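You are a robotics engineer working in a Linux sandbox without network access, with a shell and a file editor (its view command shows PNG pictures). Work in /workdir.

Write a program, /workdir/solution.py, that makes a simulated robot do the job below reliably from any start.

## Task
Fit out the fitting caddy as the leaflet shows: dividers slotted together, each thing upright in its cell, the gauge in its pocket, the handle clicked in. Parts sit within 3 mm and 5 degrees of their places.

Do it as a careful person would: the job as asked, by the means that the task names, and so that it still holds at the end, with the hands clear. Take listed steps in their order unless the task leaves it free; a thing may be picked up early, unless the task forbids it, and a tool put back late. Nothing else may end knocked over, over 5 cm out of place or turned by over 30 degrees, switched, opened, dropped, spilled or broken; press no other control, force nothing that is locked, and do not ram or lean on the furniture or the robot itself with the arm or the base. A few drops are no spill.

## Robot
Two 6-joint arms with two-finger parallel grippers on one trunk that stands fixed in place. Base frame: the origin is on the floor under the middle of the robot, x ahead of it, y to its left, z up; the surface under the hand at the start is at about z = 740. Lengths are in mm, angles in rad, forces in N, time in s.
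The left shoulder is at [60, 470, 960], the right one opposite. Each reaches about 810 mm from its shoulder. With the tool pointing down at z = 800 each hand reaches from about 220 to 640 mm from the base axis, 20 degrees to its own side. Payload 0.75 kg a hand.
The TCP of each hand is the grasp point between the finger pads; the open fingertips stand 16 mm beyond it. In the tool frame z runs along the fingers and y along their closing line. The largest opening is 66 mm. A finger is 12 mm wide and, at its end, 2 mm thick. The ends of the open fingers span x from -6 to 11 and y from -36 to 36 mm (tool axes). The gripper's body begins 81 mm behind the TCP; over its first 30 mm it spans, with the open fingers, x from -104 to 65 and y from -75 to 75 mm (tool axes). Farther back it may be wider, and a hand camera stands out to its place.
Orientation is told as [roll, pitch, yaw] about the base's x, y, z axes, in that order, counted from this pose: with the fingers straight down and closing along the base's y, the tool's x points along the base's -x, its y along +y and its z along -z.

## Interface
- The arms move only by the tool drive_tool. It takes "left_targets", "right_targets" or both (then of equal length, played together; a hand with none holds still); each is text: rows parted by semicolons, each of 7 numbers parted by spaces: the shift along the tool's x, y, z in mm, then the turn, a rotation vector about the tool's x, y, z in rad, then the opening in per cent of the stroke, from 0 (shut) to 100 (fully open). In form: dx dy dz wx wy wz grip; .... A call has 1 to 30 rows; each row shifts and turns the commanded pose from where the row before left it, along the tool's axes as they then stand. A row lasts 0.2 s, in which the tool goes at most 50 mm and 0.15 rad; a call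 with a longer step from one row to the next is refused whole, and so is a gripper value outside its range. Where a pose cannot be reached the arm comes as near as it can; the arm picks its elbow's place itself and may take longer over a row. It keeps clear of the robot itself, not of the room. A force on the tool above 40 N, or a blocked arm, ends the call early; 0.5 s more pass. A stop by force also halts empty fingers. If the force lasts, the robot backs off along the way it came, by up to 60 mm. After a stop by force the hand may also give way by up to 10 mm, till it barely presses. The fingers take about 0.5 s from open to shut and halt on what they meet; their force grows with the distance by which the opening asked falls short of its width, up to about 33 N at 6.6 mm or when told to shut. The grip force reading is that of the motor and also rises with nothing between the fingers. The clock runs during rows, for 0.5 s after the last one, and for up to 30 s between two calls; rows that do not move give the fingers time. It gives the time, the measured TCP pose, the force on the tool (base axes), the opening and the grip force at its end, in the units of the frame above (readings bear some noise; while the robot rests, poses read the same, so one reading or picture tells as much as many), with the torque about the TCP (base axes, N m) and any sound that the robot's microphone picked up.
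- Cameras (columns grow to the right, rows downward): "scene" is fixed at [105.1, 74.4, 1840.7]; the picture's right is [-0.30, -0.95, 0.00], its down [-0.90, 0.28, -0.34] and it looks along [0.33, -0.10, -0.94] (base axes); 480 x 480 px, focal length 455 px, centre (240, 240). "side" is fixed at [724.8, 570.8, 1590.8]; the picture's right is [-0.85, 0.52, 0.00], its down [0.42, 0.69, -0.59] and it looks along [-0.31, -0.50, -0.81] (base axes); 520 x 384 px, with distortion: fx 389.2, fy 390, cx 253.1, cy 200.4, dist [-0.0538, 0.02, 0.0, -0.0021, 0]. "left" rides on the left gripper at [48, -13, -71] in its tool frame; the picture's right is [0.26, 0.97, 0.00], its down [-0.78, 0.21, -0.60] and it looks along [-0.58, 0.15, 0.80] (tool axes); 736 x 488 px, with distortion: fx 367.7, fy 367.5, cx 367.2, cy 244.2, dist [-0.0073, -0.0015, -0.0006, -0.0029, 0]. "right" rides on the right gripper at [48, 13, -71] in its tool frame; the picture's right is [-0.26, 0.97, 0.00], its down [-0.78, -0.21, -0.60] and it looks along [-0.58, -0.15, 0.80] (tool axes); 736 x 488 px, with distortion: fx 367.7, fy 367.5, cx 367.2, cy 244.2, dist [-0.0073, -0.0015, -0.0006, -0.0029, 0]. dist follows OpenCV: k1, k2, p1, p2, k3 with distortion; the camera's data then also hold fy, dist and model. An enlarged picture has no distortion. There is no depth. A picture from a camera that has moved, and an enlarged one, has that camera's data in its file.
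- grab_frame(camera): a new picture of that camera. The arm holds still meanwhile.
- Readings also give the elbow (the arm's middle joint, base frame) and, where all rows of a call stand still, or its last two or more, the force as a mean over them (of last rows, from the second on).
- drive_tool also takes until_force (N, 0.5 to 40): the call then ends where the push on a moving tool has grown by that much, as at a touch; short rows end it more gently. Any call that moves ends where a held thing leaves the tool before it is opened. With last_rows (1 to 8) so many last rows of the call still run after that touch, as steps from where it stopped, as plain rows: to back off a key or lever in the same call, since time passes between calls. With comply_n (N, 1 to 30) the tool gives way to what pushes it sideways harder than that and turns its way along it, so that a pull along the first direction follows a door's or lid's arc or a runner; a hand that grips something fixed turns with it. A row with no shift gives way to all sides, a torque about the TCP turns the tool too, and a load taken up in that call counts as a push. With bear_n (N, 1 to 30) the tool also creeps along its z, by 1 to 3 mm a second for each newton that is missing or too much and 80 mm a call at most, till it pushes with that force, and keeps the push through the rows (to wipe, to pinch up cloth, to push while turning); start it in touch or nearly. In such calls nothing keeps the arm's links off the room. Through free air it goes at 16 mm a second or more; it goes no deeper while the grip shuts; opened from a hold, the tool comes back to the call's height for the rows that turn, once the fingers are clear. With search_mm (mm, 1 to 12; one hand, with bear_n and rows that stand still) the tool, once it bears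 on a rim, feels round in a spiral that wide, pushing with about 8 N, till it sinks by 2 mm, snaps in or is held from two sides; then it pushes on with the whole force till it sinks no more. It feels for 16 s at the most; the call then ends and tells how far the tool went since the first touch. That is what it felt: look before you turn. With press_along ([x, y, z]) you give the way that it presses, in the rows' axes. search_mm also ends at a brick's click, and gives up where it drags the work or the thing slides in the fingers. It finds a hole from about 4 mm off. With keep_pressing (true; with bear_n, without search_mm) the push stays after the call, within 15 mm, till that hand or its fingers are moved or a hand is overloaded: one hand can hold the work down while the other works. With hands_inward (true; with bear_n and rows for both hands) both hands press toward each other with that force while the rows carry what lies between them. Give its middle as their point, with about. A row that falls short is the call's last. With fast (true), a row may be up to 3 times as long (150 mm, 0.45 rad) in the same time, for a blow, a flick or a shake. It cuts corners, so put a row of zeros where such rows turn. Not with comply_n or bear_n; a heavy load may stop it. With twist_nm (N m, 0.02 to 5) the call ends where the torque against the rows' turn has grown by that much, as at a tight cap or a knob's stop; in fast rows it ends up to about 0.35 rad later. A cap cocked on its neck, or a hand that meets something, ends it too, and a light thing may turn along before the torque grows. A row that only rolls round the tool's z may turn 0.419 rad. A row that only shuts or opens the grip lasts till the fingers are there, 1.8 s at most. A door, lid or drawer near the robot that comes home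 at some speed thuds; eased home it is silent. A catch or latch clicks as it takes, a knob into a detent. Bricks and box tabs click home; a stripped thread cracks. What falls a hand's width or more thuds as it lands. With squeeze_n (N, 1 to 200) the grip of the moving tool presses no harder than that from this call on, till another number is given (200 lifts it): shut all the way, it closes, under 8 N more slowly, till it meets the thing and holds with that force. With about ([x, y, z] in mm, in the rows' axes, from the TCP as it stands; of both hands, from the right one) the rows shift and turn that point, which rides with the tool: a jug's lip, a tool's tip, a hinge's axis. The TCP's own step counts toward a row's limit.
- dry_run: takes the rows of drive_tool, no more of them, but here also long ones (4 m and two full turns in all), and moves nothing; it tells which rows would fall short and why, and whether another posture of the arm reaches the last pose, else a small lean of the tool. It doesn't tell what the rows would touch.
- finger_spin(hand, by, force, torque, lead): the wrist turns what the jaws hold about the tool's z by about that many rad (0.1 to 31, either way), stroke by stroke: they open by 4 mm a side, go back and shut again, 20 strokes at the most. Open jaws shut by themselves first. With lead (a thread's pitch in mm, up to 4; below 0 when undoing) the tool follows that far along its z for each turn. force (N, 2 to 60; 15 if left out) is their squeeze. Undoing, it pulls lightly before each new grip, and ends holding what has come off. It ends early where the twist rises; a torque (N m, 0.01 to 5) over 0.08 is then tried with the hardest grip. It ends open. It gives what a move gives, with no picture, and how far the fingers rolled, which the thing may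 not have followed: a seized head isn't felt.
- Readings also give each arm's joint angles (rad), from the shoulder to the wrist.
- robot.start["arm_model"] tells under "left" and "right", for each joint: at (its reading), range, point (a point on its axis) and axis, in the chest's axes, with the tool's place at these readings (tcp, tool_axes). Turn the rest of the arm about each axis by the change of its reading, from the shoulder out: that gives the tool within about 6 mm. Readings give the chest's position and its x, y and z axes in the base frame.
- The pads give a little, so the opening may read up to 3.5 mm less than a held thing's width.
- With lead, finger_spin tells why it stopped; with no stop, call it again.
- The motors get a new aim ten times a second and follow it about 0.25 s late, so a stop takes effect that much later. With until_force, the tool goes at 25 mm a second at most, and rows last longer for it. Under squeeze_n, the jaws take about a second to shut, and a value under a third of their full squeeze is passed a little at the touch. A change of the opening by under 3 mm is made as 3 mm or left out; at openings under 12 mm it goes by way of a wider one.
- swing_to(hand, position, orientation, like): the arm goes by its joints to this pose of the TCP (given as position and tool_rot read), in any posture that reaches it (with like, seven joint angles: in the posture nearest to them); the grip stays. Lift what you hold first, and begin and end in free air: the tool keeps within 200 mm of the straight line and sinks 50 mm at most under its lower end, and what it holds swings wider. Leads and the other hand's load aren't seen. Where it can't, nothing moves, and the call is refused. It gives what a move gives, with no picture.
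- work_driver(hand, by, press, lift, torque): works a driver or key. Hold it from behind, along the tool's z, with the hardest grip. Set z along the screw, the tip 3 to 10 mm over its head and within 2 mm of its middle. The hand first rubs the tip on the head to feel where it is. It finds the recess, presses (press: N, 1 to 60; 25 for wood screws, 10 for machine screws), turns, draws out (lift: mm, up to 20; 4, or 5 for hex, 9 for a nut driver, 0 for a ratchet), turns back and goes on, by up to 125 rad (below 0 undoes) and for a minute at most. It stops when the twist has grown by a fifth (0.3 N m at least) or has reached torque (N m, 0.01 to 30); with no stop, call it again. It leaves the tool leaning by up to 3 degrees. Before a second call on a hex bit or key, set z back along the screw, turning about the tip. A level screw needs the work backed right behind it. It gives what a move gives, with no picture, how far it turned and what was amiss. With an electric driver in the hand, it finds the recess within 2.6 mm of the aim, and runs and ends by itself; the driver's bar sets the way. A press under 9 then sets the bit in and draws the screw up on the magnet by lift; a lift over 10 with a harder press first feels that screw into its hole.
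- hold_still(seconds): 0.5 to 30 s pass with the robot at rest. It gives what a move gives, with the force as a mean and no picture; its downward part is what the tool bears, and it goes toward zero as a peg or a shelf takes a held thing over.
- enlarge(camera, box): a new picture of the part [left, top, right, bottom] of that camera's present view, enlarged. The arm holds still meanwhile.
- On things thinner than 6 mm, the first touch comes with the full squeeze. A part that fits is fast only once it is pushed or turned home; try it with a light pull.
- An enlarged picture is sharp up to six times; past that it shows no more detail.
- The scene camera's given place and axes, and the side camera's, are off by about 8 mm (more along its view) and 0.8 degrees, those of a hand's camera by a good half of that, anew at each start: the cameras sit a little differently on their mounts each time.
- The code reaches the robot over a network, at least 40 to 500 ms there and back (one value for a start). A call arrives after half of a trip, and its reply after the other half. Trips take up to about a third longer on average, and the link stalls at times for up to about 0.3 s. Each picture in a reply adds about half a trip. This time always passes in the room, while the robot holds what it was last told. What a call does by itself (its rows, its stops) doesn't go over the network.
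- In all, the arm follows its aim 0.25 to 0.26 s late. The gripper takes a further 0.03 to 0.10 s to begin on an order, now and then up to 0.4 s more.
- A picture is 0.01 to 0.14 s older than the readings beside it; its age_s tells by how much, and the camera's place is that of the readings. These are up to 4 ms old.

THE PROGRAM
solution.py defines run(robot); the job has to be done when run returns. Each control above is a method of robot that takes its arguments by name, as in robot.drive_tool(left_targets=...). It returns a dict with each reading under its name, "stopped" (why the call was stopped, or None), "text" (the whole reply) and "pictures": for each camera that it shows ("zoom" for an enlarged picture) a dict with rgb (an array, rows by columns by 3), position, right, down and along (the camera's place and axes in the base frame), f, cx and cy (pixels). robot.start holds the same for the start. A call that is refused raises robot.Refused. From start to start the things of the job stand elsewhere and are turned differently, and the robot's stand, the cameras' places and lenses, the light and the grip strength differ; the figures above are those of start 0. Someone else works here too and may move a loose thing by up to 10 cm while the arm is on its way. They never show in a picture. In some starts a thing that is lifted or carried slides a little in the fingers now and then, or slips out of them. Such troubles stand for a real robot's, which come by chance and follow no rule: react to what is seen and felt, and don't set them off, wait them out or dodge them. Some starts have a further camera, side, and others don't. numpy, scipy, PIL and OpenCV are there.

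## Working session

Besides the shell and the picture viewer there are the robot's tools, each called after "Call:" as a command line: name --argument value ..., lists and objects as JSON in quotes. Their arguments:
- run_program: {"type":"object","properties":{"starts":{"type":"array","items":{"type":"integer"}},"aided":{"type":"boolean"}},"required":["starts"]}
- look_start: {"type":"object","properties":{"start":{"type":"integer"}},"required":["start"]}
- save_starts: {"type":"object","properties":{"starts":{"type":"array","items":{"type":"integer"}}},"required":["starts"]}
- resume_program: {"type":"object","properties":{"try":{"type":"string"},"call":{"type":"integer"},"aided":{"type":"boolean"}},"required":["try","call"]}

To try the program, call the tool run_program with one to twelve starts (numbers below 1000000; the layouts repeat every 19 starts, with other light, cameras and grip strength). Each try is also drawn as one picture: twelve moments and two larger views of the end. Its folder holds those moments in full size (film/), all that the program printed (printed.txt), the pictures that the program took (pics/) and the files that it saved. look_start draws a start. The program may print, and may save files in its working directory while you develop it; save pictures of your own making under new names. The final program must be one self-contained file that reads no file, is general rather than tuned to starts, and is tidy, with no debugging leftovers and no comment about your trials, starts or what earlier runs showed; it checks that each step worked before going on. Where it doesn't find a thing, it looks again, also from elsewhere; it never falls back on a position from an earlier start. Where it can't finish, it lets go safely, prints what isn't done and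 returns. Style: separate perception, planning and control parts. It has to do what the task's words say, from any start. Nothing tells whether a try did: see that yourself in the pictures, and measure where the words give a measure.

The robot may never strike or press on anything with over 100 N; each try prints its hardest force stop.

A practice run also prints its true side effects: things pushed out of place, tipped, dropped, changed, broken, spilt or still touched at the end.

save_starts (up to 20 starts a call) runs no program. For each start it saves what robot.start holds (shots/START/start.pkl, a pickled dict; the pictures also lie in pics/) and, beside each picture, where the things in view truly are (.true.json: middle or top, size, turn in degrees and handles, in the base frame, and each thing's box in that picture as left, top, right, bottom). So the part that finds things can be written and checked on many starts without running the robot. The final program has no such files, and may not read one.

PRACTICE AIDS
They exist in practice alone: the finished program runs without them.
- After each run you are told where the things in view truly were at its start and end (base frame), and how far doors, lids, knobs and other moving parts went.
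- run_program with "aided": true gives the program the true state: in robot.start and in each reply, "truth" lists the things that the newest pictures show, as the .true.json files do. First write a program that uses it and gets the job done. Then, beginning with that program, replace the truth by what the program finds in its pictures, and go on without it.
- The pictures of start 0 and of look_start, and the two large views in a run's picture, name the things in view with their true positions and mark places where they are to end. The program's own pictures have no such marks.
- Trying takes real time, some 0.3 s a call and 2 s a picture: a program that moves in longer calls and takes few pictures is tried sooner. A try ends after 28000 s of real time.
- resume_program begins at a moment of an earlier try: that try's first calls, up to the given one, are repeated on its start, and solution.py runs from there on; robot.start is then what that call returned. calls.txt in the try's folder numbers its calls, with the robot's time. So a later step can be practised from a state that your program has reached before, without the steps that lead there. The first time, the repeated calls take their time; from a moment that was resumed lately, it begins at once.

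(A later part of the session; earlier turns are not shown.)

```bash
cd /workdir; cat lib/plan.py
```

```text
from eyes import *

# ======================================================================================
# Planning: room for the hand, grips, routes, and where the other hand watches from.
# ======================================================================================

PADS = np.array([3.5, 0, 9])            # where the fingers bear on a thing, in the tool's frame
LEANS = np.array([0, 12, -12, 21, -21, 28, 35, 41]) * DEG
MEETING_PLACES = [upright(x, y, TABLE + 215, yaw * DEG)         # where one hand may hold a part out to the other
                  for x in (310, 380) for y in (-90, 0, 90) for yaw in range(0, 360, 30)]
LEAFLET = np.array([-np.sin(60 * DEG), 0, np.cos(60 * DEG)])    # the normal of its leaning face
CRUISING_ROOM = 36.0                    # the soft arms stray this far at the most while they travel
HANDING_OVER = 3.0                      # what it costs to pass a thing on by way of the table

# `start` and `goal` are the twins of the part's poses for which the grip holds.
Transfer = collections.namedtuple('Transfer', 'cost arm grip start goal')


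@functools.lru_cache(maxsize=None)
def hand_points(gap, side):
    """Points on the hand, and the room that each should keep for what isn't known of its turn."""
    clouds = [along_edges(solid.points, 4 if solid.material == 'finger' else 16) for solid in hand_solids(gap, side)]
    points = np.vstack(clouds)
    points = points[np.unique((points / 2.5).round(), axis=0, return_index=True)[1]]
    return points, 0.05 * np.maximum(-points[:, 2], 0)


def leaning(yaw, lean, point=(0, 0, 0)):
    """The hand with its pads at the point, turned by the yaw, its fingers leaning toward +x."""
    R = turn(Z * yaw) @ turn(-Y * lean) @ DOWN
    return pose(R, point - R @ PADS)


def twins(part, T):
    """The poses in which the part looks as it does at T."""
    return [T @ upright(0, 0, 0, yaw) for yaw in np.arange(0, 2 * np.pi - 0.01, part.period or 15 * DEG)]


class Planner:
    def __init__(self, kit, eyes):
        self.kit, self.eyes, self.arms = kit, eyes, eyes.arms
        self.table = None                   # an outline within which there surely is table

    def other(self, arm):
        return self.arms[1 - self.arms.index(arm)]

    def obstacles(self, arm, without=None):
        parts = [part for part in self.eyes.known if part is not without and arm.hand not in part.chain()]
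        return parts + [self.eyes.platform] + [self.other(arm).hand] * (self.other(arm).held is not None)

    def room(self, points, margins, bodies, reach, limit=25.0):
        """The least distance of the points from the bodies, the table and the leaflet, which may
        stand just behind the handle's stand or behind x = reach."""
        foot = np.array([max(reach + 35, self.kit.stand.p[0] + 60), 0, TABLE])
        behind = np.maximum((points - foot) @ LEAFLET, points[:, 2] - 1015)
        least = min(limit, (np.minimum(points[:, 2] - TABLE, behind) - margins).min())
        low, high = points.min(0), points.max(0)
        for body in bodies:
            centre = apply(body.T, body.centre)
            if norm(centre - np.clip(centre, low, high)) > body.radius + least + 8:
                continue
            near = norm(points - centre, axis=1) < body.radius + least + margins
            if isinstance(body, Part):
                near &= points[:, 2] < corners(body)[:, 2].max() + least + margins
            if near.any():
                least = min(least, (body.distance(points[near]) - margins[near]).min())
        return least

    def hand_room(self, arm, T, gap, bodies, reach, limit=25.0):
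        points, margins = hand_points(round(gap), arm.side)
        return self.room(apply(T, points), margins, bodies, reach, limit)

    def pose_cost(self, arm, T, gap, bodies):
        """How awkward it is to have the hand there; infinite where it can't be."""
        if arm.kinematics.ease(arm.kinematics.inverse(T)) < -0.05:
            return np.inf
        q = arm.joints_for(T)
        ease = min(arm.kinematics.ease(q), arm.kinematics.ease(arm.joints_for(shift(0, 0, 50) @ T)) + 0.03)
        room = self.hand_room(arm, T, gap, bodies, T[0, 3], 12.0) if ease > 0.05 else -1
        if room < 0:
            return np.inf
        return (max(0.3 - ease, 0) / 0.12) ** 2 + (4 / (room + 1)) ** 2 + 0.3 * q[FOREARM] ** 2 + 0.12 * q[ROLL] ** 2

    def opening(self, arm, part, T, play):
        """How wide the fingers may stand around the part, with the hand at T."""
        bodies = self.obstacles(arm, part)
        gaps = np.minimum(part.breadth(inv(part.T) @ T) + np.linspace(play, 5, 7), STROKE)
        return next((gap for gap in gaps if self.hand_room(arm, T, gap, bodies, T[0, 3]) > 1.5), gaps[-1])

    def nearest_twin(self, arm, part, goal):
        """The twin of the goal to which the hand brings the held part most easily, if it can."""
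        bodies, gap = self.obstacles(arm), part.width + part.play[1]
        options = [(self.pose_cost(arm, T @ inv(part.local), gap, bodies), norm(rotvec((inv(part.T) @ T)[:3, :3])), T)
                   for T in twins(part, goal)]
        cost, _, twin = min(options, key=lambda option: option[:2])
        return twin if np.isfinite(cost) else None

    def astride(self, handle):
        """The arm that best presses on the handle's bar, and its pose just above that in the handle's frame."""
        options, rolls = [], (0, 15 * DEG, -15 * DEG)
        for arm, twin, lean, roll in itertools.product(self.arms, twins(handle, np.eye(4)), LEANS, rolls):
            grip = twin @ pose(turn(X * roll), BAR * Z) @ leaning(0, lean, 24 * Z)
            cost = self.pose_cost(arm, handle.T @ grip, STROKE, self.obstacles(arm, handle))
            options.append((cost + (lean / (25 * DEG)) ** 2 + (roll / (15 * DEG)) ** 2, arm, grip))
        cost, arm, grip = min(options, key=lambda option: option[0])
        if np.isinf(cost):
            raise Trouble('the handle is out of reach')
        return arm, grip

    def grips(self, part, places):
        """Poses of the hand in the frame of the upright part, each with its cost."""
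        return [((np.hypot(lean, roll) / (25 * DEG)) ** 2 + abs(x) / 40 + 1.5 * (depth < max(part.grip_depths)),
                 pose(turn(X * roll), (x, 0, part.grip_height)) @ leaning(0, lean) @ shift(0, 0, depth))
                for lean, x, roll, depth in itertools.product(LEANS, places, part.grip_rolls, part.grip_depths)]

    def side_grips(self, part):
        """The same for a part that lies; the fingertips stop just above what it lies on."""
        options = []
        for (x, z, yaw), lean in itertools.product(part.side_grips, LEANS):
            hand = leaning(yaw, lean)
            hand[2, 3] -= apply(hand, hand_points(STROKE, 1)[0])[:, 2].min() + min(part.width / 2 - 2, 12)
            options.append(((lean / (20 * DEG)) ** 2 + abs(x) / 40, pose(turn(X * np.pi / 2), (x, 0, z)) @ hand))
        return options

    def easiest(self, arm, part, T, grip, play, bodies):
        """The twin of the pose T at which the grip is least awkward, with its cost first."""
        gap = part.breadth(grip) + play
        return min(((self.pose_cost(arm, twin @ grip, gap, bodies), twin) for twin in twins(part, T)),
                   key=lambda option: option[0])

    def transfer(self, arm, part, start, goal, bound=np.inf):
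        """The best way, if any costs less than the bound, for this arm to bring the part from the
        start to the goal (None: only to take hold of it)."""
        bodies, best = self.obstacles(arm, part), Transfer(bound, None, None, None, None)
        cramped = part.parent is self.kit.caddy or lying(start)
        stops = [(start, part.play[int(cramped)])] + [(goal, part.play[1])] * (goal is not None)
        grips = self.side_grips(part) if lying(start) else self.grips(part, part.grip_places)
        for cost, grip in sorted(grips, key=lambda option: option[0]):
            ends = [None, None]
            for k, (T, play) in reversed(list(enumerate(stops))):
                if cost < best.cost:
                    extra, ends[k] = self.easiest(arm, part, T, grip, play, bodies)
                    cost += extra
            if cost < best.cost:
                best = Transfer(cost, arm, grip, *ends)
        return best

    def cheapest(self, part, start, goal, bound=np.inf):
        best = Transfer(bound, None, None, None, None)
        for arm in sorted(self.arms, key=lambda arm: norm(arm.kinematics.shoulder - start[:3, 3])):
            best = min(best, self.transfer(arm, part, start, goal, best.cost), key=lambda way: way.cost)
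        return best

    def next_transfer(self, part):
        """Straight to the part's place (True); else to a spot on the table where it is taken anew,
        or, for a part that lies, only into the air."""
        if lying(part.T):
            return self.cheapest(part, part.T, None), False
        goal = self.kit.caddy.T @ part.place
        best, direct = self.cheapest(part, part.T, goal), True
        if part in self.kit.things and best.cost > HANDING_OVER + 2:
            for spot in self.free_spots(part)[:3 if np.isfinite(best.cost) else 6]:
                second = self.cheapest(part, spot, goal, best.cost - HANDING_OVER)
                if second.arm:
                    first = self.cheapest(part, part.T, spot, best.cost - HANDING_OVER - second.cost)
                    if first.arm:
                        best, direct = first._replace(cost=first.cost + second.cost + HANDING_OVER), False
        return best, direct

    def onward_grips(self, giver, part):
        """The best grips for the other hand on a part that the giver holds. If that hand can't bring it to
        its place either, it is to keep out at one end, so that the giver can take the part back."""
        taker, options = self.other(giver), []
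        bodies, holder = self.obstacles(giver), Body('hand', giver.hand.solids, inv(part.local))
        points, margins = hand_points(round(min(part.width + part.play[0], STROKE)), taker.side)
        for cost, grip in self.grips(part, {*part.grip_places, *(x for x, _, _ in part.side_grips)}):
            onward = self.easiest(taker, part, self.kit.caddy.T @ part.place, grip, part.play[1], bodies)[0]
            cost += min(onward, 30 - min(abs(apply(grip, -100 * Z)[0]), 110) / 8)
            for twin in twins(part, np.eye(4)):
                room = (holder.distance(apply(twin @ grip, points)) - margins).min()
                if room > 2:
                    options.append((cost + (8 / room) ** 2, twin, grip))
        return sorted(options, key=lambda option: option[0])[:80]

    def meeting(self, giver, part):
        """Where the giver best holds the part out (as `goal`), and how the other hand takes it there
        (`start` is the twin, in the part's frame, for which the grip holds)."""
        taker, bodies, best = self.other(giver), self.obstacles(giver), Transfer(np.inf, None, None, None, None)
        options = self.onward_grips(giver, part)
        for place in MEETING_PLACES:
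            T = place @ shift(0, 0, -part.grip_height)
            hand = T @ inv(part.local)
            holding = self.pose_cost(giver, hand, giver.gap, bodies)
            for cost, twin, grip in options:
                if holding + cost >= best.cost:
                    break
                taking = T @ twin @ grip
                cost += holding + self.pose_cost(taker, taking, STROKE, bodies)
                if cost < best.cost:
                    limbs = Body('arm', giver.limb_solids(giver.joints_for(hand)))
                    if self.apart(taker, taker.joints_for(taking), taking, [limbs]) > 50:
                        best = Transfer(cost, taker, grip, twin, T)
        return best

    def rack_slide(self, plate):
        """How far the rack has to slide along itself, toward the robot, to bring the plate well within reach."""
        rack, best = self.kit.rack, (np.inf, 0)
        home, others = rack.T, [body for body in self.obstacles(self.arms[0]) if rack not in body.chain()]
        for distance in np.array([0, 25, 45, 65, 90]) * -np.sign(home[0, 1]):
            rack.T = home @ shift(0, distance, 0)
            outline = np.vstack([along_edges(corners(part), 15) for part in self.eyes.family(rack)[1:]])
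            if distance and min(body.distance(outline).min() for body in others) < 6:
                break
            cost = self.cheapest(plate, plate.T, self.kit.caddy.T @ plate.place).cost
            best = min(best, (cost + (abs(distance) / 30 + 2) * (distance != 0), distance))
            if best[0] < abs(distance) / 30 + 3:
                break
        rack.T = home
        return best[1]

    def free_spots(self, part):
        """Poses on the table with room around them, first those that both arms reach best."""
        grid = np.array(list(itertools.product(range(240, 560, 15), range(-300, 300, 15), [TABLE + 4])), float)
        room = np.min([body.distance(grid) for body in self.obstacles(self.arms[0], part)], axis=0)
        edges = self.table.equations
        on_table = (grid[:, :2] @ edges[:, :2].T + edges[:, 2]).max(1) < -15
        reach = np.max([norm(grid - arm.kinematics.shoulder, axis=1) for arm in self.arms], axis=0)
        cost, spots = np.where(on_table & (room > part.length / 2 + 17), reach - 1.2 * np.minimum(room, 60), np.inf), []
        while np.isfinite(cost.min()) and len(spots) < 6:
            x, y, _ = point = grid[cost.argmin()]
            spots += [upright(x, y, TABLE, yaw_of(self.kit.caddy.T))]
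            cost[norm(grid - point, axis=1) < 40] = np.inf
        return spots

    def route(self, arm, goal):
        """Legs of joint angles that take the hand, and what it holds, clear of everything to the goal."""
        kinematics, other = arm.kinematics, self.other(arm)
        points, margins = hand_points(round(max(arm.gap, arm.opening)), arm.side)
        if arm.held:
            cloud = apply(inv(arm.hand.T), along_edges(corners(arm.held), 15))
            points, margins = np.vstack([points, cloud]), np.r_[margins, 0.04 * norm(cloud, axis=1)]
        ends = [arm.q, goal]
        errors = [arm.error.predict(q)[0] for q in ends]
        reach = max(kinematics.forward(q)[0, 3] for q in ends)
        bodies, best = self.obstacles(arm), (-np.inf, None)

        def room(q, share):
            T = nudged(kinematics.forward(q), errors[0] + share * (errors[1] - errors[0]))
            return min(self.room(apply(T, points), margins, bodies, reach, CRUISING_ROOM),
                       self.apart(arm, q, T, (other.hand, other.limbs)) - 5)

        heights, least_ease = [kinematics.forward(q)[2, 3] for q in ends], min(0, *map(kinematics.ease, ends))
        for lift, tuck in itertools.product((0, 25, 50, 80, 120, 170, 240), (0, 120)):
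            raised = [[lifted(kinematics, q, z) for z in np.linspace(0, max(min(heights) + lift - height, 0), 6)]
                      for q, height in zip(ends, heights)]
            way = blend(kinematics, raised[0][-1], raised[1][-1], tuck)
            if min(kinematics.ease(q) for q in raised[0] + raised[1] + way) < least_ease - 1e-6:
                continue
            least = min(room(q, k / len(way)) for k, q in enumerate(way))
            if least > best[0] + 2:
                best = (least, [leg for leg in (raised[0], way, raised[1][::-1]) if abs(leg[0] - leg[-1]).max() > 1e-3])
            if least > CRUISING_ROOM - 2:
                break
        return best[1] if best[0] > 12 else None

    def apart(self, arm, q, T, bodies):
        """The distance between the arm, at these joints with its hand at T, and the other arm's bodies."""
        elbow, wrist = arm.kinematics.links(q)[1][[ELBOW, WRIST]]
        points = np.vstack([apply(T, hand_points(STROKE, arm.side)[0][::12]), np.linspace(elbow, wrist, 8)])
        margins = np.r_[np.zeros(len(points) - 8), np.full(8, 45)]
        return min((body.distance(points) - margins).min() for body in bodies)

    def aimed(self, arm, target, azimuth, elevation, distance):
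        """Joint angles at which the arm's camera sees the target between its open fingers."""
        mount = arm.camera.local
        ray = turn(Z * azimuth) @ turn(-Y * elevation) @ -X
        sight = mount[:3, :3] @ window(arm)
        R = Rotation.align_vectors([ray, np.cross(Z, ray)], [sight, Y], [np.inf, 1])[0].as_matrix()
        return arm.joints_for(pose(R, target - distance * ray - R @ mount[:3, 3]))

    def clear(self, arm, q, other_bodies):
        T = arm.hand_at(q)
        return (arm.kinematics.ease(q) > 0.1 and self.hand_room(arm, T, STROKE, self.obstacles(arm), 0) > 20
                and self.apart(arm, q, T, other_bodies) > 70)

    def overview(self, arm, target):
        """Joint angles for a steep look at the target from the arm's own side, if there are any."""
        other, home = self.other(arm), arm.kinematics.shoulder - target
        for elevation, distance, aside in itertools.product((62, 52, 42), (340, 420), (0, -25, 25)):
            azimuth = np.arctan2(home[1], home[0]) + aside * DEG * arm.side
            q = self.aimed(arm, target, azimuth, elevation * DEG, distance)
            if self.clear(arm, q, (other.hand, other.limbs)):
                return q
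        return None

    def viewpoint(self, observer, part, T):
        """Joint angles from which the observer sees the caddy and the held part well, once that is at T."""
        worker, stages = self.other(observer), []
        for height in (12, 75):
            hand = shift(0, 0, height) @ T @ inv(part.local)
            stages += [Body('hand', worker.hand.solids, hand), Body('arm', worker.limb_solids(worker.joints_for(hand)))]
        marks = [apply(shift(0, 0, 25) @ T @ inv(part.T), along_edges(corners(part, 1), 25)),
                 along_edges(corners(self.kit.caddy)[1::2], 25)]
        target = (2 * marks[0].mean(0) + marks[1].mean(0)) / 3
        options = [observer.q] + [self.aimed(observer, target, azimuth * DEG * observer.side, elevation * DEG, distance)
                                  for azimuth in range(54, 200, 18)
                                  for elevation, distance in ((33, 440), (45, 420), (58, 400))]
        best = (-np.inf, None)
        for q in options:
            hand = Body('hand', hand_solids(STROKE, observer.side), observer.hand_at(q))
            camera = hand.T @ observer.camera.local
            eye, ray = camera[:3, 3], unit(target - camera[:3, 3])
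            in_sight = ray @ camera[:3, :3] @ window(observer) >= 0.96 and norm(eye - target) <= 520
            if not (in_sight and self.clear(observer, q, stages)):
                continue
            seen = [np.mean(cast(stages[:2] + [hand] + hiding, eye, unit(points - eye))[0] > norm(points - eye, axis=1))
                    for points, hiding in zip(marks, (self.obstacles(worker, part), []))]
            across = abs(ray @ T[:3, 1]) if part.radius > 60 else 0.55
            worth = seen[0] + 0.6 * seen[1] - 0.3 * abs(ray[2]) - 0.8 * (across - 0.55) ** 2 + 0.1 * (q is observer.q)
            best = max(best, (worth, q), key=lambda option: option[0])
        return best[1]


def window(arm):
    """The line of sight between the open fingers, in the camera's frame."""
    return unit([-0.09 * arm.side, 0.12, 1])


def lifted(kinematics, q, height):
    """The joints for the same pose higher up, drawn back as far as the arm's length demands."""
    T, wrist = kinematics.forward(q), kinematics.links(q)[1][WRIST] - kinematics.shoulder
    level = np.sqrt(max(max(norm(wrist), 590) ** 2 - (wrist[2] + height) ** 2, 0))
    back = max(norm(wrist[:2]) - level, 0) * unit(wrist[:2])
    return kinematics.inverse(shift(*-back, height) @ T)


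def blend(kinematics, a, b, tuck):
    """From joints a to joints b, starting and stopping gently: the wrist goes straight, or bowed
    toward the shoulder by `tuck`, while its own joints turn evenly."""
    start, end = (kinematics.links(q)[1][WRIST] for q in (a, b))
    inward = unit((kinematics.shoulder - (start + end) / 2) * (X + Y))
    count = int(max(norm(end - start) / 26, abs(b - a).max() / 0.09)) + 2
    way = []
    for share in (1 - np.cos(np.linspace(0, np.pi, count + 1))) / 2:
        wrist = start + share * (end - start) + inward * tuck * 4 * share * (1 - share)
        way.append(np.r_[kinematics.inverse(pose(DOWN, wrist - kinematics.HAND * Z))[:3], (a + share * (b - a))[3:]])
    return way
```

```bash
cd /workdir; cat lib/arm.py lib/parts.py
```

```text
from kin import *

# ======================================================================================
# Control: moving an arm and its fingers.
# ======================================================================================

STROKE = 66.0


class Trouble(Exception):
    """A step did not go as planned."""


class Stopped(Trouble):
    """The robot ended a move early."""


class Hopeless(Trouble):
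    """Trying again would not help."""


def above(T, height):
    """The hand's pose T drawn up as steeply as it can be without a move along the fingers' closing line."""
    return shift(*height * unit(Z - T[2, 1] * T[:3, 1])) @ T


class Link:
    """The robot, with its latest readings, and whether it has heard a catch take."""

    def __init__(self, robot):
        self.robot, self.reading = robot, robot.start
        self.clicked = False

    def move(self, control, **arguments):
        """Call a control; tell why it did not run to its end, if it didn't."""
        try:
            self.reading = getattr(self.robot, control)(**arguments)
        except self.robot.Refused as refusal:
            raise Trouble(f'the robot refused a move: {refusal}') from refusal
        self.clicked |= any(sound in str(self.reading.get('heard')) for sound in ('snap', 'click'))
        fell_short = 'a pose was out of reach' if 'out of reach' in self.reading['text'] else None
        return self.reading['stopped'] or fell_short

    def picture(self, camera, box=None):
        if box is None:
            return self.robot.grab_frame(camera=camera)['pictures'][camera]
        return self.robot.enlarge(camera=camera, box=box)['pictures']['zoom']


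class Arm:
    """`read` is the tool's pose by the motors, `aim` its commanded pose, and `hand` stands where
    it is believed to be. Goals are given as joint angles."""

    def __init__(self, link, name):
        self.link, self.name, self.side = link, name, 1 if name == 'left' else -1
        self.kinematics = Kinematics(link.reading['arm_model'][name], link.reading['chest position'])
        self.friction, self.error = Friction(self.kinematics), PoseError(self.kinematics)
        self.hand = Body(f'{name} hand', hand_solids(STROKE, self.side))
        self.limbs = Body(f'{name} arm', self.hand.solids)
        self.refresh()
        self.camera = Frame(camera_pose(link.reading['pictures'][name]), self.hand)
        self.aim, self.aim_known = self.read, False
        self.opening, self.squeeze = STROKE, 200
        self.held = None

    def refresh(self):
        reading = self.link.reading
        R = Rotation.from_euler('xyz', reading[f'{self.name}_tool_rot']).as_matrix() @ DOWN
        self.read = pose(R, reading[f'{self.name}_position'])
        self.q = self.kinematics.inverse(self.read)
        self.overturned = reading[f'{self.name}_joint angles'][JOINTS[WRIST]] < 0       # the wrist is bent backward
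        self.gap, self.force = reading[f'{self.name}_finger_gap'], np.array(reading[f'{self.name}_ft_force'])
        twist, self.doubt = self.error.predict(self.q)
        self.hand.T = nudged(self.read, twist)
        self.hand.set_solids(hand_solids(round(2 * self.gap) / 2, self.side))
        self.limbs.set_solids(self.limb_solids(self.q))

    def limb_solids(self, q):
        points = self.kinematics.links(q)[1]
        reach = 30 * unit(points[WRIST] - points[ELBOW])
        return [Round(points[SHOULDER] - 60 * Z, points[ELBOW] + 30 * Z, 65, 50, 'robot', drawn=False),
                Round(points[ELBOW] - 2 * reach, points[WRIST] + reach, 50, 42, 'robot', drawn=False)]

    def sighted(self, doubt):
        """Learn from where a picture has just put the hand."""
        self.error.add(self.q, twist_between(self.read, self.hand.T), doubt)
        self.doubt = self.error.predict(self.q)[1]

    def hand_at(self, q):
        return nudged(self.kinematics.forward(q), self.error.predict(q)[0])

    def joints_for(self, T):
        """The joint readings at which the hand truly is at T."""
        q = self.kinematics.inverse(T)
        for _ in range(3):
            q = self.kinematics.inverse(nudged(T, -self.error.predict(q)[0]))
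        return q

    def swing(self, q):
        """Go by the joints, in free air; this also makes the commanded pose known."""
        command = self.friction.command(q, 0)
        aim = self.kinematics.forward(command)
        angles = Rotation.from_matrix(aim[:3, :3] @ DOWN).as_euler('xyz')
        stopped = self.link.move('swing_to', hand=self.name, position=aim[:3, 3].tolist(),
                                 orientation=angles.tolist(), like=np.insert(command, 2, 0).tolist())
        self.aim_known = True
        self.arrive(aim, stopped)

    def arrive(self, aim, stopped):
        overturned = self.overturned
        self.refresh()
        if self.overturned and not overturned:
            stopped = stopped or 'its wrist has turned over'
        self.aim = self.read if stopped else aim
        if stopped:
            self.aim_known = False
            raise Stopped(f'the {self.name} arm was stopped: {stopped}')
        if self.held and not self.grips(self.held):
            raise Trouble(f'the {self.held.name} has left the fingers')

    def grips(self, part):
        """Whether the shut fingers stand as far apart as the part is wide."""
        width = part.breadth(inv(part.T) @ self.hand.T)
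        return max(width - 6.5, 0.4 * width) < self.gap < width + 2.5

    def drive(self, commands, free=False):
        """Send joint commands as rows, one to a row; `free` if the hand will touch nothing."""
        aims, last, start = [], self.aim, self.q
        for command in commands:
            twist = twist_between(last, self.kinematics.forward(command))
            count = int(max(norm(twist[:3]) / 48, norm(twist[3:]) / 0.145)) + 1
            aims += [nudged(last, twist * (k + 1) / count) for k in range(count)]
            last = aims[-1]
        for first in range(0, len(aims), 30):
            aim, rows = self.aim, []
            for target in aims[first:first + 30]:
                # Rows are read to 0.1 mm; the next row makes up for what is rounded off.
                step = inv(aim) @ target
                way, spin = step[:3, 3].round(1), rotvec(step[:3, :3]).round(4)
                aim = aim @ pose(turn(spin), way)
                rows.append(' '.join(f'{value:.4f}' for value in (*way, *spin, 100 * self.opening / STROKE)))
            targets = {f'{self.name}_targets': '; '.join(rows)}
            self.arrive(aim, self.link.move('drive_tool', **targets, squeeze_n=self.squeeze))
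        if free and self.aim_known:
            self.friction.learn(start, commands, self.q)

    def follow(self, path, free):
        """Go through joint angles. The commands lead by what friction will take, and take that up
        before the move begins, so that the joints start together."""
        path, anchor = np.array(path), self.q
        band = self.friction.sag_and_band(anchor)[1]
        push = np.clip((self.kinematics.inverse(self.aim) - self.friction.command(anchor, 0)) / band, -1, 1)
        ahead = path[min(2, len(path) - 1)] - anchor
        push = np.where(abs(ahead) > 0.003, np.sign(ahead), push)
        commands = [self.friction.command(anchor, push)]
        for q in path:
            moved = abs(q - anchor) > 0.0015
            push, anchor = np.where(moved, np.sign(q - anchor), push), np.where(moved, q, anchor)
            commands.append(self.friction.command(anchor, push))
        self.drive(commands, free)

    def run(self, legs):
        """Travel the legs of a route, which ends in free air."""
        for leg in legs:
            self.follow(leg[1:], True)
        if not self.aim_known:
            self.swing(legs[-1][-1] if legs else self.q)

    def turn_waist(self, angle):
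        shares = (1 - np.cos(np.linspace(0, np.pi, 14))) / 2
        self.run([self.q + np.outer(shares, self.kinematics.sense * angle * np.eye(6)[WAIST])])

    def trace(self, poses, free=False):
        """Take the hand through poses nearby, one to a row; tell how far it stays above the last."""
        start, end = self.q, self.joints_for(poses[-1])
        if norm(poses[-1][:3, 3] - self.hand.p) > 160 or self.kinematics.ease(end) < -0.15:
            raise Trouble(f'the {self.name} hand cannot go straight there')
        line = np.array([self.kinematics.inverse(T) for T in [self.hand.T, *poses]])
        self.follow((line + np.linspace(start - line[0], end - line[-1], len(line)))[1:], free)
        return self.hand.p[2] - poses[-1][2, 3]

    def glide(self, T, step=6.0, free=True):
        return self.trace(between(self.hand.T, T, step), free)

    def lower(self, T, free=True, stride=14.0):
        """Go down to T by stages, and stop where the hand is held up; tell whether it got there."""
        start, twist = self.hand.T, twist_between(self.hand.T, T)
        count = int(norm(twist[:3]) / stride) + 1
        return all(self.glide(nudged(start, twist * (k + 1) / count), 4.0, free) < 6 for k in range(count))

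    def rise(self, height):
        self.glide(shift(0, 0, height) @ self.hand.T if self.held else above(self.hand.T, height), 5.0)

    def settle(self, goal, points, tolerance, tries=5):
        """Rock the joints that stick off the goal, ever less, until the points (in the tool's frame)
        miss their places by less than the tolerance; heights count little."""
        T, J = self.kinematics.forward(goal), self.kinematics.jacobian(goal)
        effects = np.array([J[:3] - cross_matrix(T[:3, :3] @ p) @ J[3:] for p in points]) * [[1], [1], [0.3]]
        fading = np.linspace(1, 0, 13) * (-1) ** np.arange(13)
        for _ in range(tries):
            miss = goal - self.q
            if norm(effects @ miss, axis=1).max() < tolerance:
                break
            each = norm(effects, axis=1).max(0) * abs(miss)
            rocked = each > min(0.6 * tolerance, 0.7 * each.max())
            centre = self.friction.command(np.where(rocked, goal, self.q), 0)
            swing = rocked * np.sign(miss) * (self.friction.sag_and_band(goal)[1] * 1.3 + 0.003)
            self.drive([centre + share * swing for share in fading], True)
        return norm(effects @ (goal - self.q), axis=1).max()

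    def press(self, q, force):
        """Bear on what the fingers touch at the joint angles q: each joint gives its share of the force."""
        torques = self.kinematics.jacobian(q)[:3].T @ force / 1000
        self.drive([self.friction.command(q, np.clip(torques, -1, 1)) + torques / self.friction.STIFFNESS] * 3)

    def set_opening(self, gap, squeeze=None):
        self.opening, self.squeeze = float(np.clip(gap, 0, STROKE)), squeeze or self.squeeze
        self.drive([self.kinematics.inverse(self.aim)] * 3)
from solids import *

# ======================================================================================
# The kit: colours and shapes of its parts, and where the leaflet puts them.
# Each part's frame lies in the middle of its foot, with x along its length.
# ======================================================================================

COLOURS = dict(table=(140, 150, 165), robot=(45, 45, 48), finger=(48, 48, 52), walnut=(100, 76, 63),
               felt=(62, 95, 80), brass=(150, 120, 42), hole=(55, 36, 12), maple=(201, 184, 148),
               oak=(158, 122, 82), gauge=(76, 125, 198), beige=(197, 178, 147), black=(55, 54, 55),
               blue=(60, 80, 158), grey=(146, 153, 174), white=(210, 216, 212), red=(174, 60, 66),
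               purple=(102, 72, 155), orange=(214, 124, 50), green=(72, 122, 88), pink=(223, 148, 186),
               yellow=(230, 201, 70), teal=(58, 143, 163), brown=(114, 90, 74), print=(150, 160, 155))

FLOOR, RIM = 6.0, 35.4                  # heights of the caddy's floor and walls
POCKET, SEAT = 22.0, 11.7               # heights of the floors of the pocket and of the sockets
LONG_SLOTS, SHORT_SLOTS = (-26, 26), (-52, 0, 52)
SOCKET = 124.0                          # half the span of the handle's legs
BAR = 99.0                              # from the ends of the legs to the bar's axis


def comb(half_length, ys, low, high, cuts):
    """Corners of the teeth that remain of a strip along x between notches with chamfered mouths."""
    neck = high - np.copysign(2.7, high - low)
    teeth = []
    for a, b in zip((None, *cuts), (*cuts, None)):
        outline = []
        for cut, side in ((a, 1), (b, -1)):
            if cut is None:
                outline += [(-side * half_length, low), (-side * half_length, high)]
            else:
                outline += [(cut + side * 2.55, low), (cut + side * 2.55, neck), (cut + side * 3.6, high)]
        teeth.append(np.array([(x, y, z) for x, z in outline for y in ys]))
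    return teeth


def divider_solids(half_length, cuts, back, notch, mouth):
    return [box((-half_length, half_length), (-2, 2), (back, notch), 'maple')] + [
        Block(tooth, 'maple') for tooth in comb(half_length, (-2, 2), notch, mouth, cuts)]


def caddy_solids():
    solids = [box((-106, 106), (-80, 80), (0, FLOOR), 'felt', drawn=False)]
    cheek = [(2, POCKET), (2, 32.3), (3, 34.9), (5.1, 34.9), (5.1, POCKET)]
    for s in (-1, 1):
        solids += [box((-114, 114), (s * 80, s * 88), (0, RIM), 'walnut'),
                   box((s * 106, s * 114), (-80, 80), (0, RIM), 'walnut'),
                   box((s * 76.7, s * 79.2), (-95.1, -91.1), (POCKET, 35), 'brass'),
                   prism([(s * y - 93.1, z) for y, z in cheek], 0, (-79.2, 79.2), 'brass'),
                   *lathe([(9.95, 0), (9.95, 35.7)], 'brass', s * SOCKET), disc(4.3, 35.72, 'hole', s * SOCKET)]
        solids += [Block(t, 'walnut') for t in comb(106, (s * 76, s * 80), FLOOR, RIM, SHORT_SLOTS)]
        solids += [Block(t[:, [1, 0, 2]], 'walnut') for t in comb(76, (s * 102.1, s * 106), FLOOR, RIM, LONG_SLOTS)]
    return solids + [box((-79.2, 79.2), (-98.2, -88), (0, POCKET), 'brass')]


def handle_solids():
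    solids = [Round((-40, 0, BAR), (40, 0, BAR), 10.2, 10.2, 'walnut', rims=())]
    bend = [(SOCKET - 17.5 + 17.5 * np.cos(a), BAR - 17.5 + 17.5 * np.sin(a)) for a in np.linspace(0, np.pi / 2, 4)]
    path = [(SOCKET, 0), *bend, (49.7, BAR)]
    for s in (-1, 1):
        solids += [Round((s * a[0], 0, a[1]), (s * b[0], 0, b[1]), 3.67, 3.67, 'brass', rims=() if a[1] else (0,))
                   for a, b in zip(path, path[1:])]
        solids.append(Round((s * 40, 0, BAR), (s * 49.7, 0, BAR), 10.2, 7.7, 'walnut', rims=(1,)))
    return solids


def reel_solids(colour):
    return (lathe([(17, 0), (17, 4.2)], 'beige') + lathe([(15.5, 4.2), (15.5, 50.8)], colour)
            + lathe([(17, 50.8), (17, 55)], 'beige')
            + [disc(14.8, 55.02, colour), disc(4.6, 55.04, 'beige'), disc(3.2, 55.06, 'hole')])


def printing(radius, height):
    """The patch of a lid that bears lettering, and so has no one colour."""
    return Round((0, 0, height), (0, 0, height + 0.1), radius, radius, 'print', drawn=False)


def pot_solids(colour, lid_radius, height):
    return (lathe([(18, 0), (18, height - 9)], colour) + lathe([(lid_radius, height - 9), (lid_radius, height)], colour)
            + [disc(16.2, height + 0.02, 'white'), disc(15, height + 0.04, colour), printing(8, height)])


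@functools.lru_cache(maxsize=None)
def hand_solids(gap, side):
    """In the tool's frame: the fingers' blades, their carriages, then the rail, the motor and
    the two camera mounts. `side` is 1 for the left hand and -1 for the right."""
    blade = [(-1.1, 0, 15.9), (8.8, 0, 15.9), (-1.1, 1.4, 15.9), (8.8, 1.4, 15.9),
             (-22, 5.5, -45), (20.4, 6.7, -45), (-14, 27.6, -45), (21.2, 27.6, -45)]
    carriage = [(-22, 5.5, -45), (25, 6, -45), (-14, 28, -45), (25, 28, -45), (30, 7, -54), (30, 34, -54),
                (-34, 7, -81), (34, 7, -81), (-30, 42, -81), (34, 42, -81)]
    solids = [Block([(x, s * (y + gap / 2), z) for x, y, z in corners], material, drawn=False)
              for corners, material in ((blade, 'finger'), (carriage, 'robot')) for s in (-1, 1)]
    for solid in solids[:2]:
        solid.edges = solid.points[[[0, 1], [0, 4], [1, 5], [3, 7]]]
    housing = [((-20, 28), (-75, 75), (-103, -81)), ((-34, 38), (-36, 36), (-225, -100)),
               ((-104, -25), (-32, 32), (-138, -103)), ((30, 65), (-13 * side - 12, -13 * side + 12), (-100, -79))]
    return solids + [box(*spans, 'robot', drawn=False) for spans in housing]


class Part(Body):
    """A body with its size, the turn after which it looks the same (0: round), and its place
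    in the caddy's frame."""

    def __init__(self, name, solids, size, period, place=None):
        super().__init__(name, solids)
        self.length, self.width, self.height = size
        self.period, self.place = period, place
        self.rests = [np.eye(4)]                    # the ways it may rest on the table
        self.homes = []                             # the (support, pose) of each place that can hold it
        self.grip_height, self.grip_places, self.grip_rolls, self.grip_depths = self.height - 8, (0,), (0,), (0,)
        self.side_grips = []                        # the (x, z, yaw) at which it is picked up when it lies
        self.play, self.squeeze = (18, 6), 14       # how much wider the fingers come and go; their force

    def breadth(self, hand):
        """How wide it is between the fingers of a hand that has this pose in its frame."""
        return self.width


class Thing(Part):
    """What stands in a cell."""

    def __init__(self, name, colour, solids, width, height, grip_depth, grip_height=None, period=0.0):
        super().__init__(name, solids, (width, width, height), period)
        self.colour = colour
        self.rests.append(pose(turn(Y * np.pi / 2), (-height / 2, 0, width / 2)))
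        self.grip_height, self.grip_depths = grip_height or self.grip_height, (grip_depth, 0)
        self.side_grips = [(0, 11, np.pi / 2), (0, 11, -np.pi / 2)]


class Slotted(Part):
    """What goes in by its two ends, which lie `tip` from its middle. The first end is set down
    `setback` short of its place, and gropes along and across its slot by `groping`."""

    def __init__(self, name, solids, size, place, tip, setback, groping):
        super().__init__(name, solids, size, np.pi, place)
        self.tip, self.setback, self.groping = tip, setback, groping
        self.rests = [pose(turn(X * np.pi / 2), (0, self.height / 2, self.width / 2))]
        self.squeeze = 200


class Plate(Slotted):
    def __init__(self, name, solids, size, place, grip_places, setback=1.5, groping=1.5):
        super().__init__(name, solids, size, place, size[0] / 2, setback, (0, groping))
        self.grip_places, self.play = grip_places, (32, 12)
        ends = np.outer([self.tip - 25, self.tip - 9], [1, -1]).ravel()
        self.side_grips = list(itertools.product(ends, [self.height / 2], (0, np.pi)))

    def breadth(self, hand):
        return self.height if abs(hand[2, 1]) > 0.7 else self.width


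class Handle(Slotted):
    def __init__(self):
        super().__init__('handle', handle_solids(), (255, 20, BAR + 10), shift(0, 0, SEAT), SOCKET, 0.0, (2.2, 2.2))
        self.grip_height, self.grip_depths, self.play = BAR, (9, 0), (26, 20)
        self.side_grips = list(itertools.product((30, -30), [BAR], (0, np.pi)))
        self.grip_rolls = np.array([0, 15, -15, 30, -30, 42, -42, 54, -54]) * DEG


def make_things():
    """The things in the order of their cells. Those with domes are gripped below these."""
    needle_case = (lathe([(16.1, 0), (16.1, 34)], 'orange')
                   + lathe([(17.3, 34), (17.3, 49.8), (12.8, 54.5), (4, 57)], 'orange'))
    pincushion = (lathe([(19.2, 0), (19.2, 22.1)], 'walnut')
                  + lathe([(19.2, 22.1), (17.8, 33), (14.2, 41), (5, 46.3)], 'pink'))
    chalk_box = [box((-18.9, 18.9), (-18.9, 18.9), (0, 47.5), 'teal'), printing(13, 47.5)]
    return [*(Thing(f'{colour} reel', colour, reel_solids(colour), 34, 55, 6)
              for colour in ('black', 'blue', 'grey', 'white', 'red', 'purple')),
            Thing('needle case', 'orange', needle_case, 35, 57, 5, grip_height=45),
            Thing('button pot', 'green', pot_solids('green', 19, 48), 38, 48, 4),
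            Thing('pincushion', 'pink', pincushion, 38.4, 45, 5, grip_height=34),
            Thing('yellow pot', 'yellow', lathe([(19.1, 0), (19.1, 39), (16.3, 44)], 'yellow'), 38, 44, 3),
            Thing('chalk box', 'teal', chalk_box, 37.8, 47.5, 3, period=np.pi / 2),
            Thing('pin pot', 'brown', pot_solids('brown', 18.6, 44), 37.2, 44, 2)]


class Kit:
    """All parts; `steps` lists the loose ones in the leaflet's order."""

    def __init__(self):
        self.caddy = Part('caddy', caddy_solids(), (268, 196, RIM), 2 * np.pi)
        self.rack = Part('rack', [box((-45, 45), (-130, 130), (0, 13.6), 'oak')], (211, 260, 34), 2 * np.pi)
        bosses = [solid for s in (-1, 1) for solid in lathe([(8.9, 5), (8.9, 22)], 'oak', s * SOCKET)]
        self.stand = Part('stand', [box((-135, 135), (-25, 25), (0, 5), 'oak'), *bosses], (270, 50, 5), np.pi)
        longs = [Plate(f'long divider {i + 1}', divider_solids(105.5, SHORT_SLOTS, 0, 13.7, 28), (211, 4, 28),
                       shift(0, y, FLOOR), (-15, -36, 15)) for i, y in enumerate(LONG_SLOTS)]
        shorts = [Plate(f'short divider {i + 1}', divider_solids(79.5, LONG_SLOTS, 28, 14.3, 0), (159, 4, 28),
                        upright(x, 0, FLOOR, np.pi / 2), (0, -48)) for i, x in enumerate(SHORT_SLOTS)]
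        self.gauge = Plate('gauge', [box((-75, 75), (-1.5, 1.5), (0, 32), 'gauge')], (150, 3, 32),
                           shift(0, -93.1, POCKET), (0, -25), 4.0, 2.5)
        self.dividers, self.things, self.handle = longs + shorts, make_things(), Handle()
        self.steps = self.dividers + self.things + [self.gauge, self.handle]
        self.parts = [self.caddy, self.rack, self.stand] + self.steps

        cells = [shift(x, y, FLOOR) for y in (52, 0, -52) for x in (-78, -26, 26, 78)]
        for thing, cell in zip(self.things, cells):
            thing.place, thing.homes = cell, [(self.caddy, cell) for cell in cells]
        slots = [shift(0, y, 6) for y in range(-105, 106, 42)]
        for plate, slot in zip([self.gauge, shorts[0], longs[0], shorts[1], shorts[2], longs[1]], slots):
            plate.parent, plate.local = self.rack, slot
            plate.homes = [(self.rack, slot) for slot in slots] + [(self.caddy, plate.place)]
        self.handle.parent, self.handle.local = self.stand, shift(0, 0, 5)
        self.handle.homes = [(self.stand, self.handle.local), (self.caddy, self.handle.place)]


def corners(part, margin=0.0):
    """The corners of the box around a part."""
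    spans = [(-part.length / 2 - margin, part.length / 2 + margin), (-part.width / 2 - margin, part.width / 2 + margin),
             (0, part.height + margin)]
    return apply(part.T, list(itertools.product(*spans)))


def lying(T):
    return tilt_of(T) > 1
```

```bash
cd /workdir; for s in 76 81 82 85; do echo == $s; cat runs/036_start$s/printed.txt; ls runs/036_start$s; wc -l runs/036_start$s/calls.txt; done
```

```text
== 76
Trying again: the left arm was stopped: stopped in row 6 (left hand): the force on the tool passed its limit at 40 N (the readings are from after the stop); the commanded pose is now the measured one.
Trying again: the left arm was stopped: stopped in row 11 (left hand): the force on the tool passed its limit at 40 N (the readings are from after the stop); the commanded pose is now the measured one.
Giving up a step: the caddy was not found.
Not in place: red reel.
calls.txt
film
film.png
pics
printed.txt
solution.py
844 runs/036_start76/calls.txt
== 81
Trying again: the right arm was stopped: stopped in row 9 (right hand): the held thing left the tool; the commanded pose is now the measured one.
Trying again: the right arm was stopped: stopped in row 10 (right hand): the held thing left the tool; the commanded pose is now the measured one.
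Trying again: the right arm was stopped: stopped in row 6 (right hand): the force on the tool passed its limit at 40 N (the readings are from after the stop); the commanded pose is now the measured one.
Trying again: the right arm was stopped: stopped in row 5 (right hand): the held thing left the tool; the commanded pose is now the measured one.
Trying again: the right arm was stopped: stopped in row 5 (right hand): the force on the tool passed its limit at 40 N (the readings are from after the stop); the commanded pose is now the measured one.
Not in place: needle case.
calls.txt
film
film.png
pics
printed.txt
solution.py
1008 runs/036_start81/calls.txt
== 82
Trying again: the purple reel is not where it should be.
Trying again: no hand can take the gauge where it seems to be.
Giving up a step: the gauge was not found.
Giving up a step: the gauge was not found.
Not in place: gauge.
calls.txt
film
film.png
pics
printed.txt
solution.py
938 runs/036_start82/calls.txt
== 85
Trying again: the white reel is not where it should be.
Trying again: the left arm was stopped: stopped in row 6 (left hand): the held thing left the tool; the commanded pose is now the measured one.
Trying again: the left arm was stopped: stopped in row 8 (left hand): the force on the tool passed its limit at 40 N (the readings are from after the stop) (hand on the other arm); the commanded pose is now the measured one.
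Trying again: the left arm was stopped: stopped in row 4 (left hand): the force on the tool passed its limit at 40 N (the readings are from after the stop) (hand on the other arm); the commanded pose is now the measured one.
Trying again: the left arm was stopped: stopped in row 5 (left hand): the force on the tool passed its limit at 40 N (the readings are from after the stop) (hand on the other arm); the commanded pose is now the measured one.
Trying again: the left arm was stopped: stopped in row 6 (left hand): the force on the tool passed its limit at 40 N (the readings are from after the stop) (hand on the other arm); the commanded pose is now the measured one.
Trying again: the right arm was stopped: a pose was out of reach.
Trying again: the pincushion is not where it should be.
Trying again: the pincushion is not where it should be.
Trying again: the pincushion is not where it should be.
Giving up a step: the pincushion was not found.
Giving up a step: the pincushion was not found.
Not in place: pincushion.
calls.txt
film
film.png
pics
printed.txt
solution.py
1216 runs/036_start85/calls.txt
```

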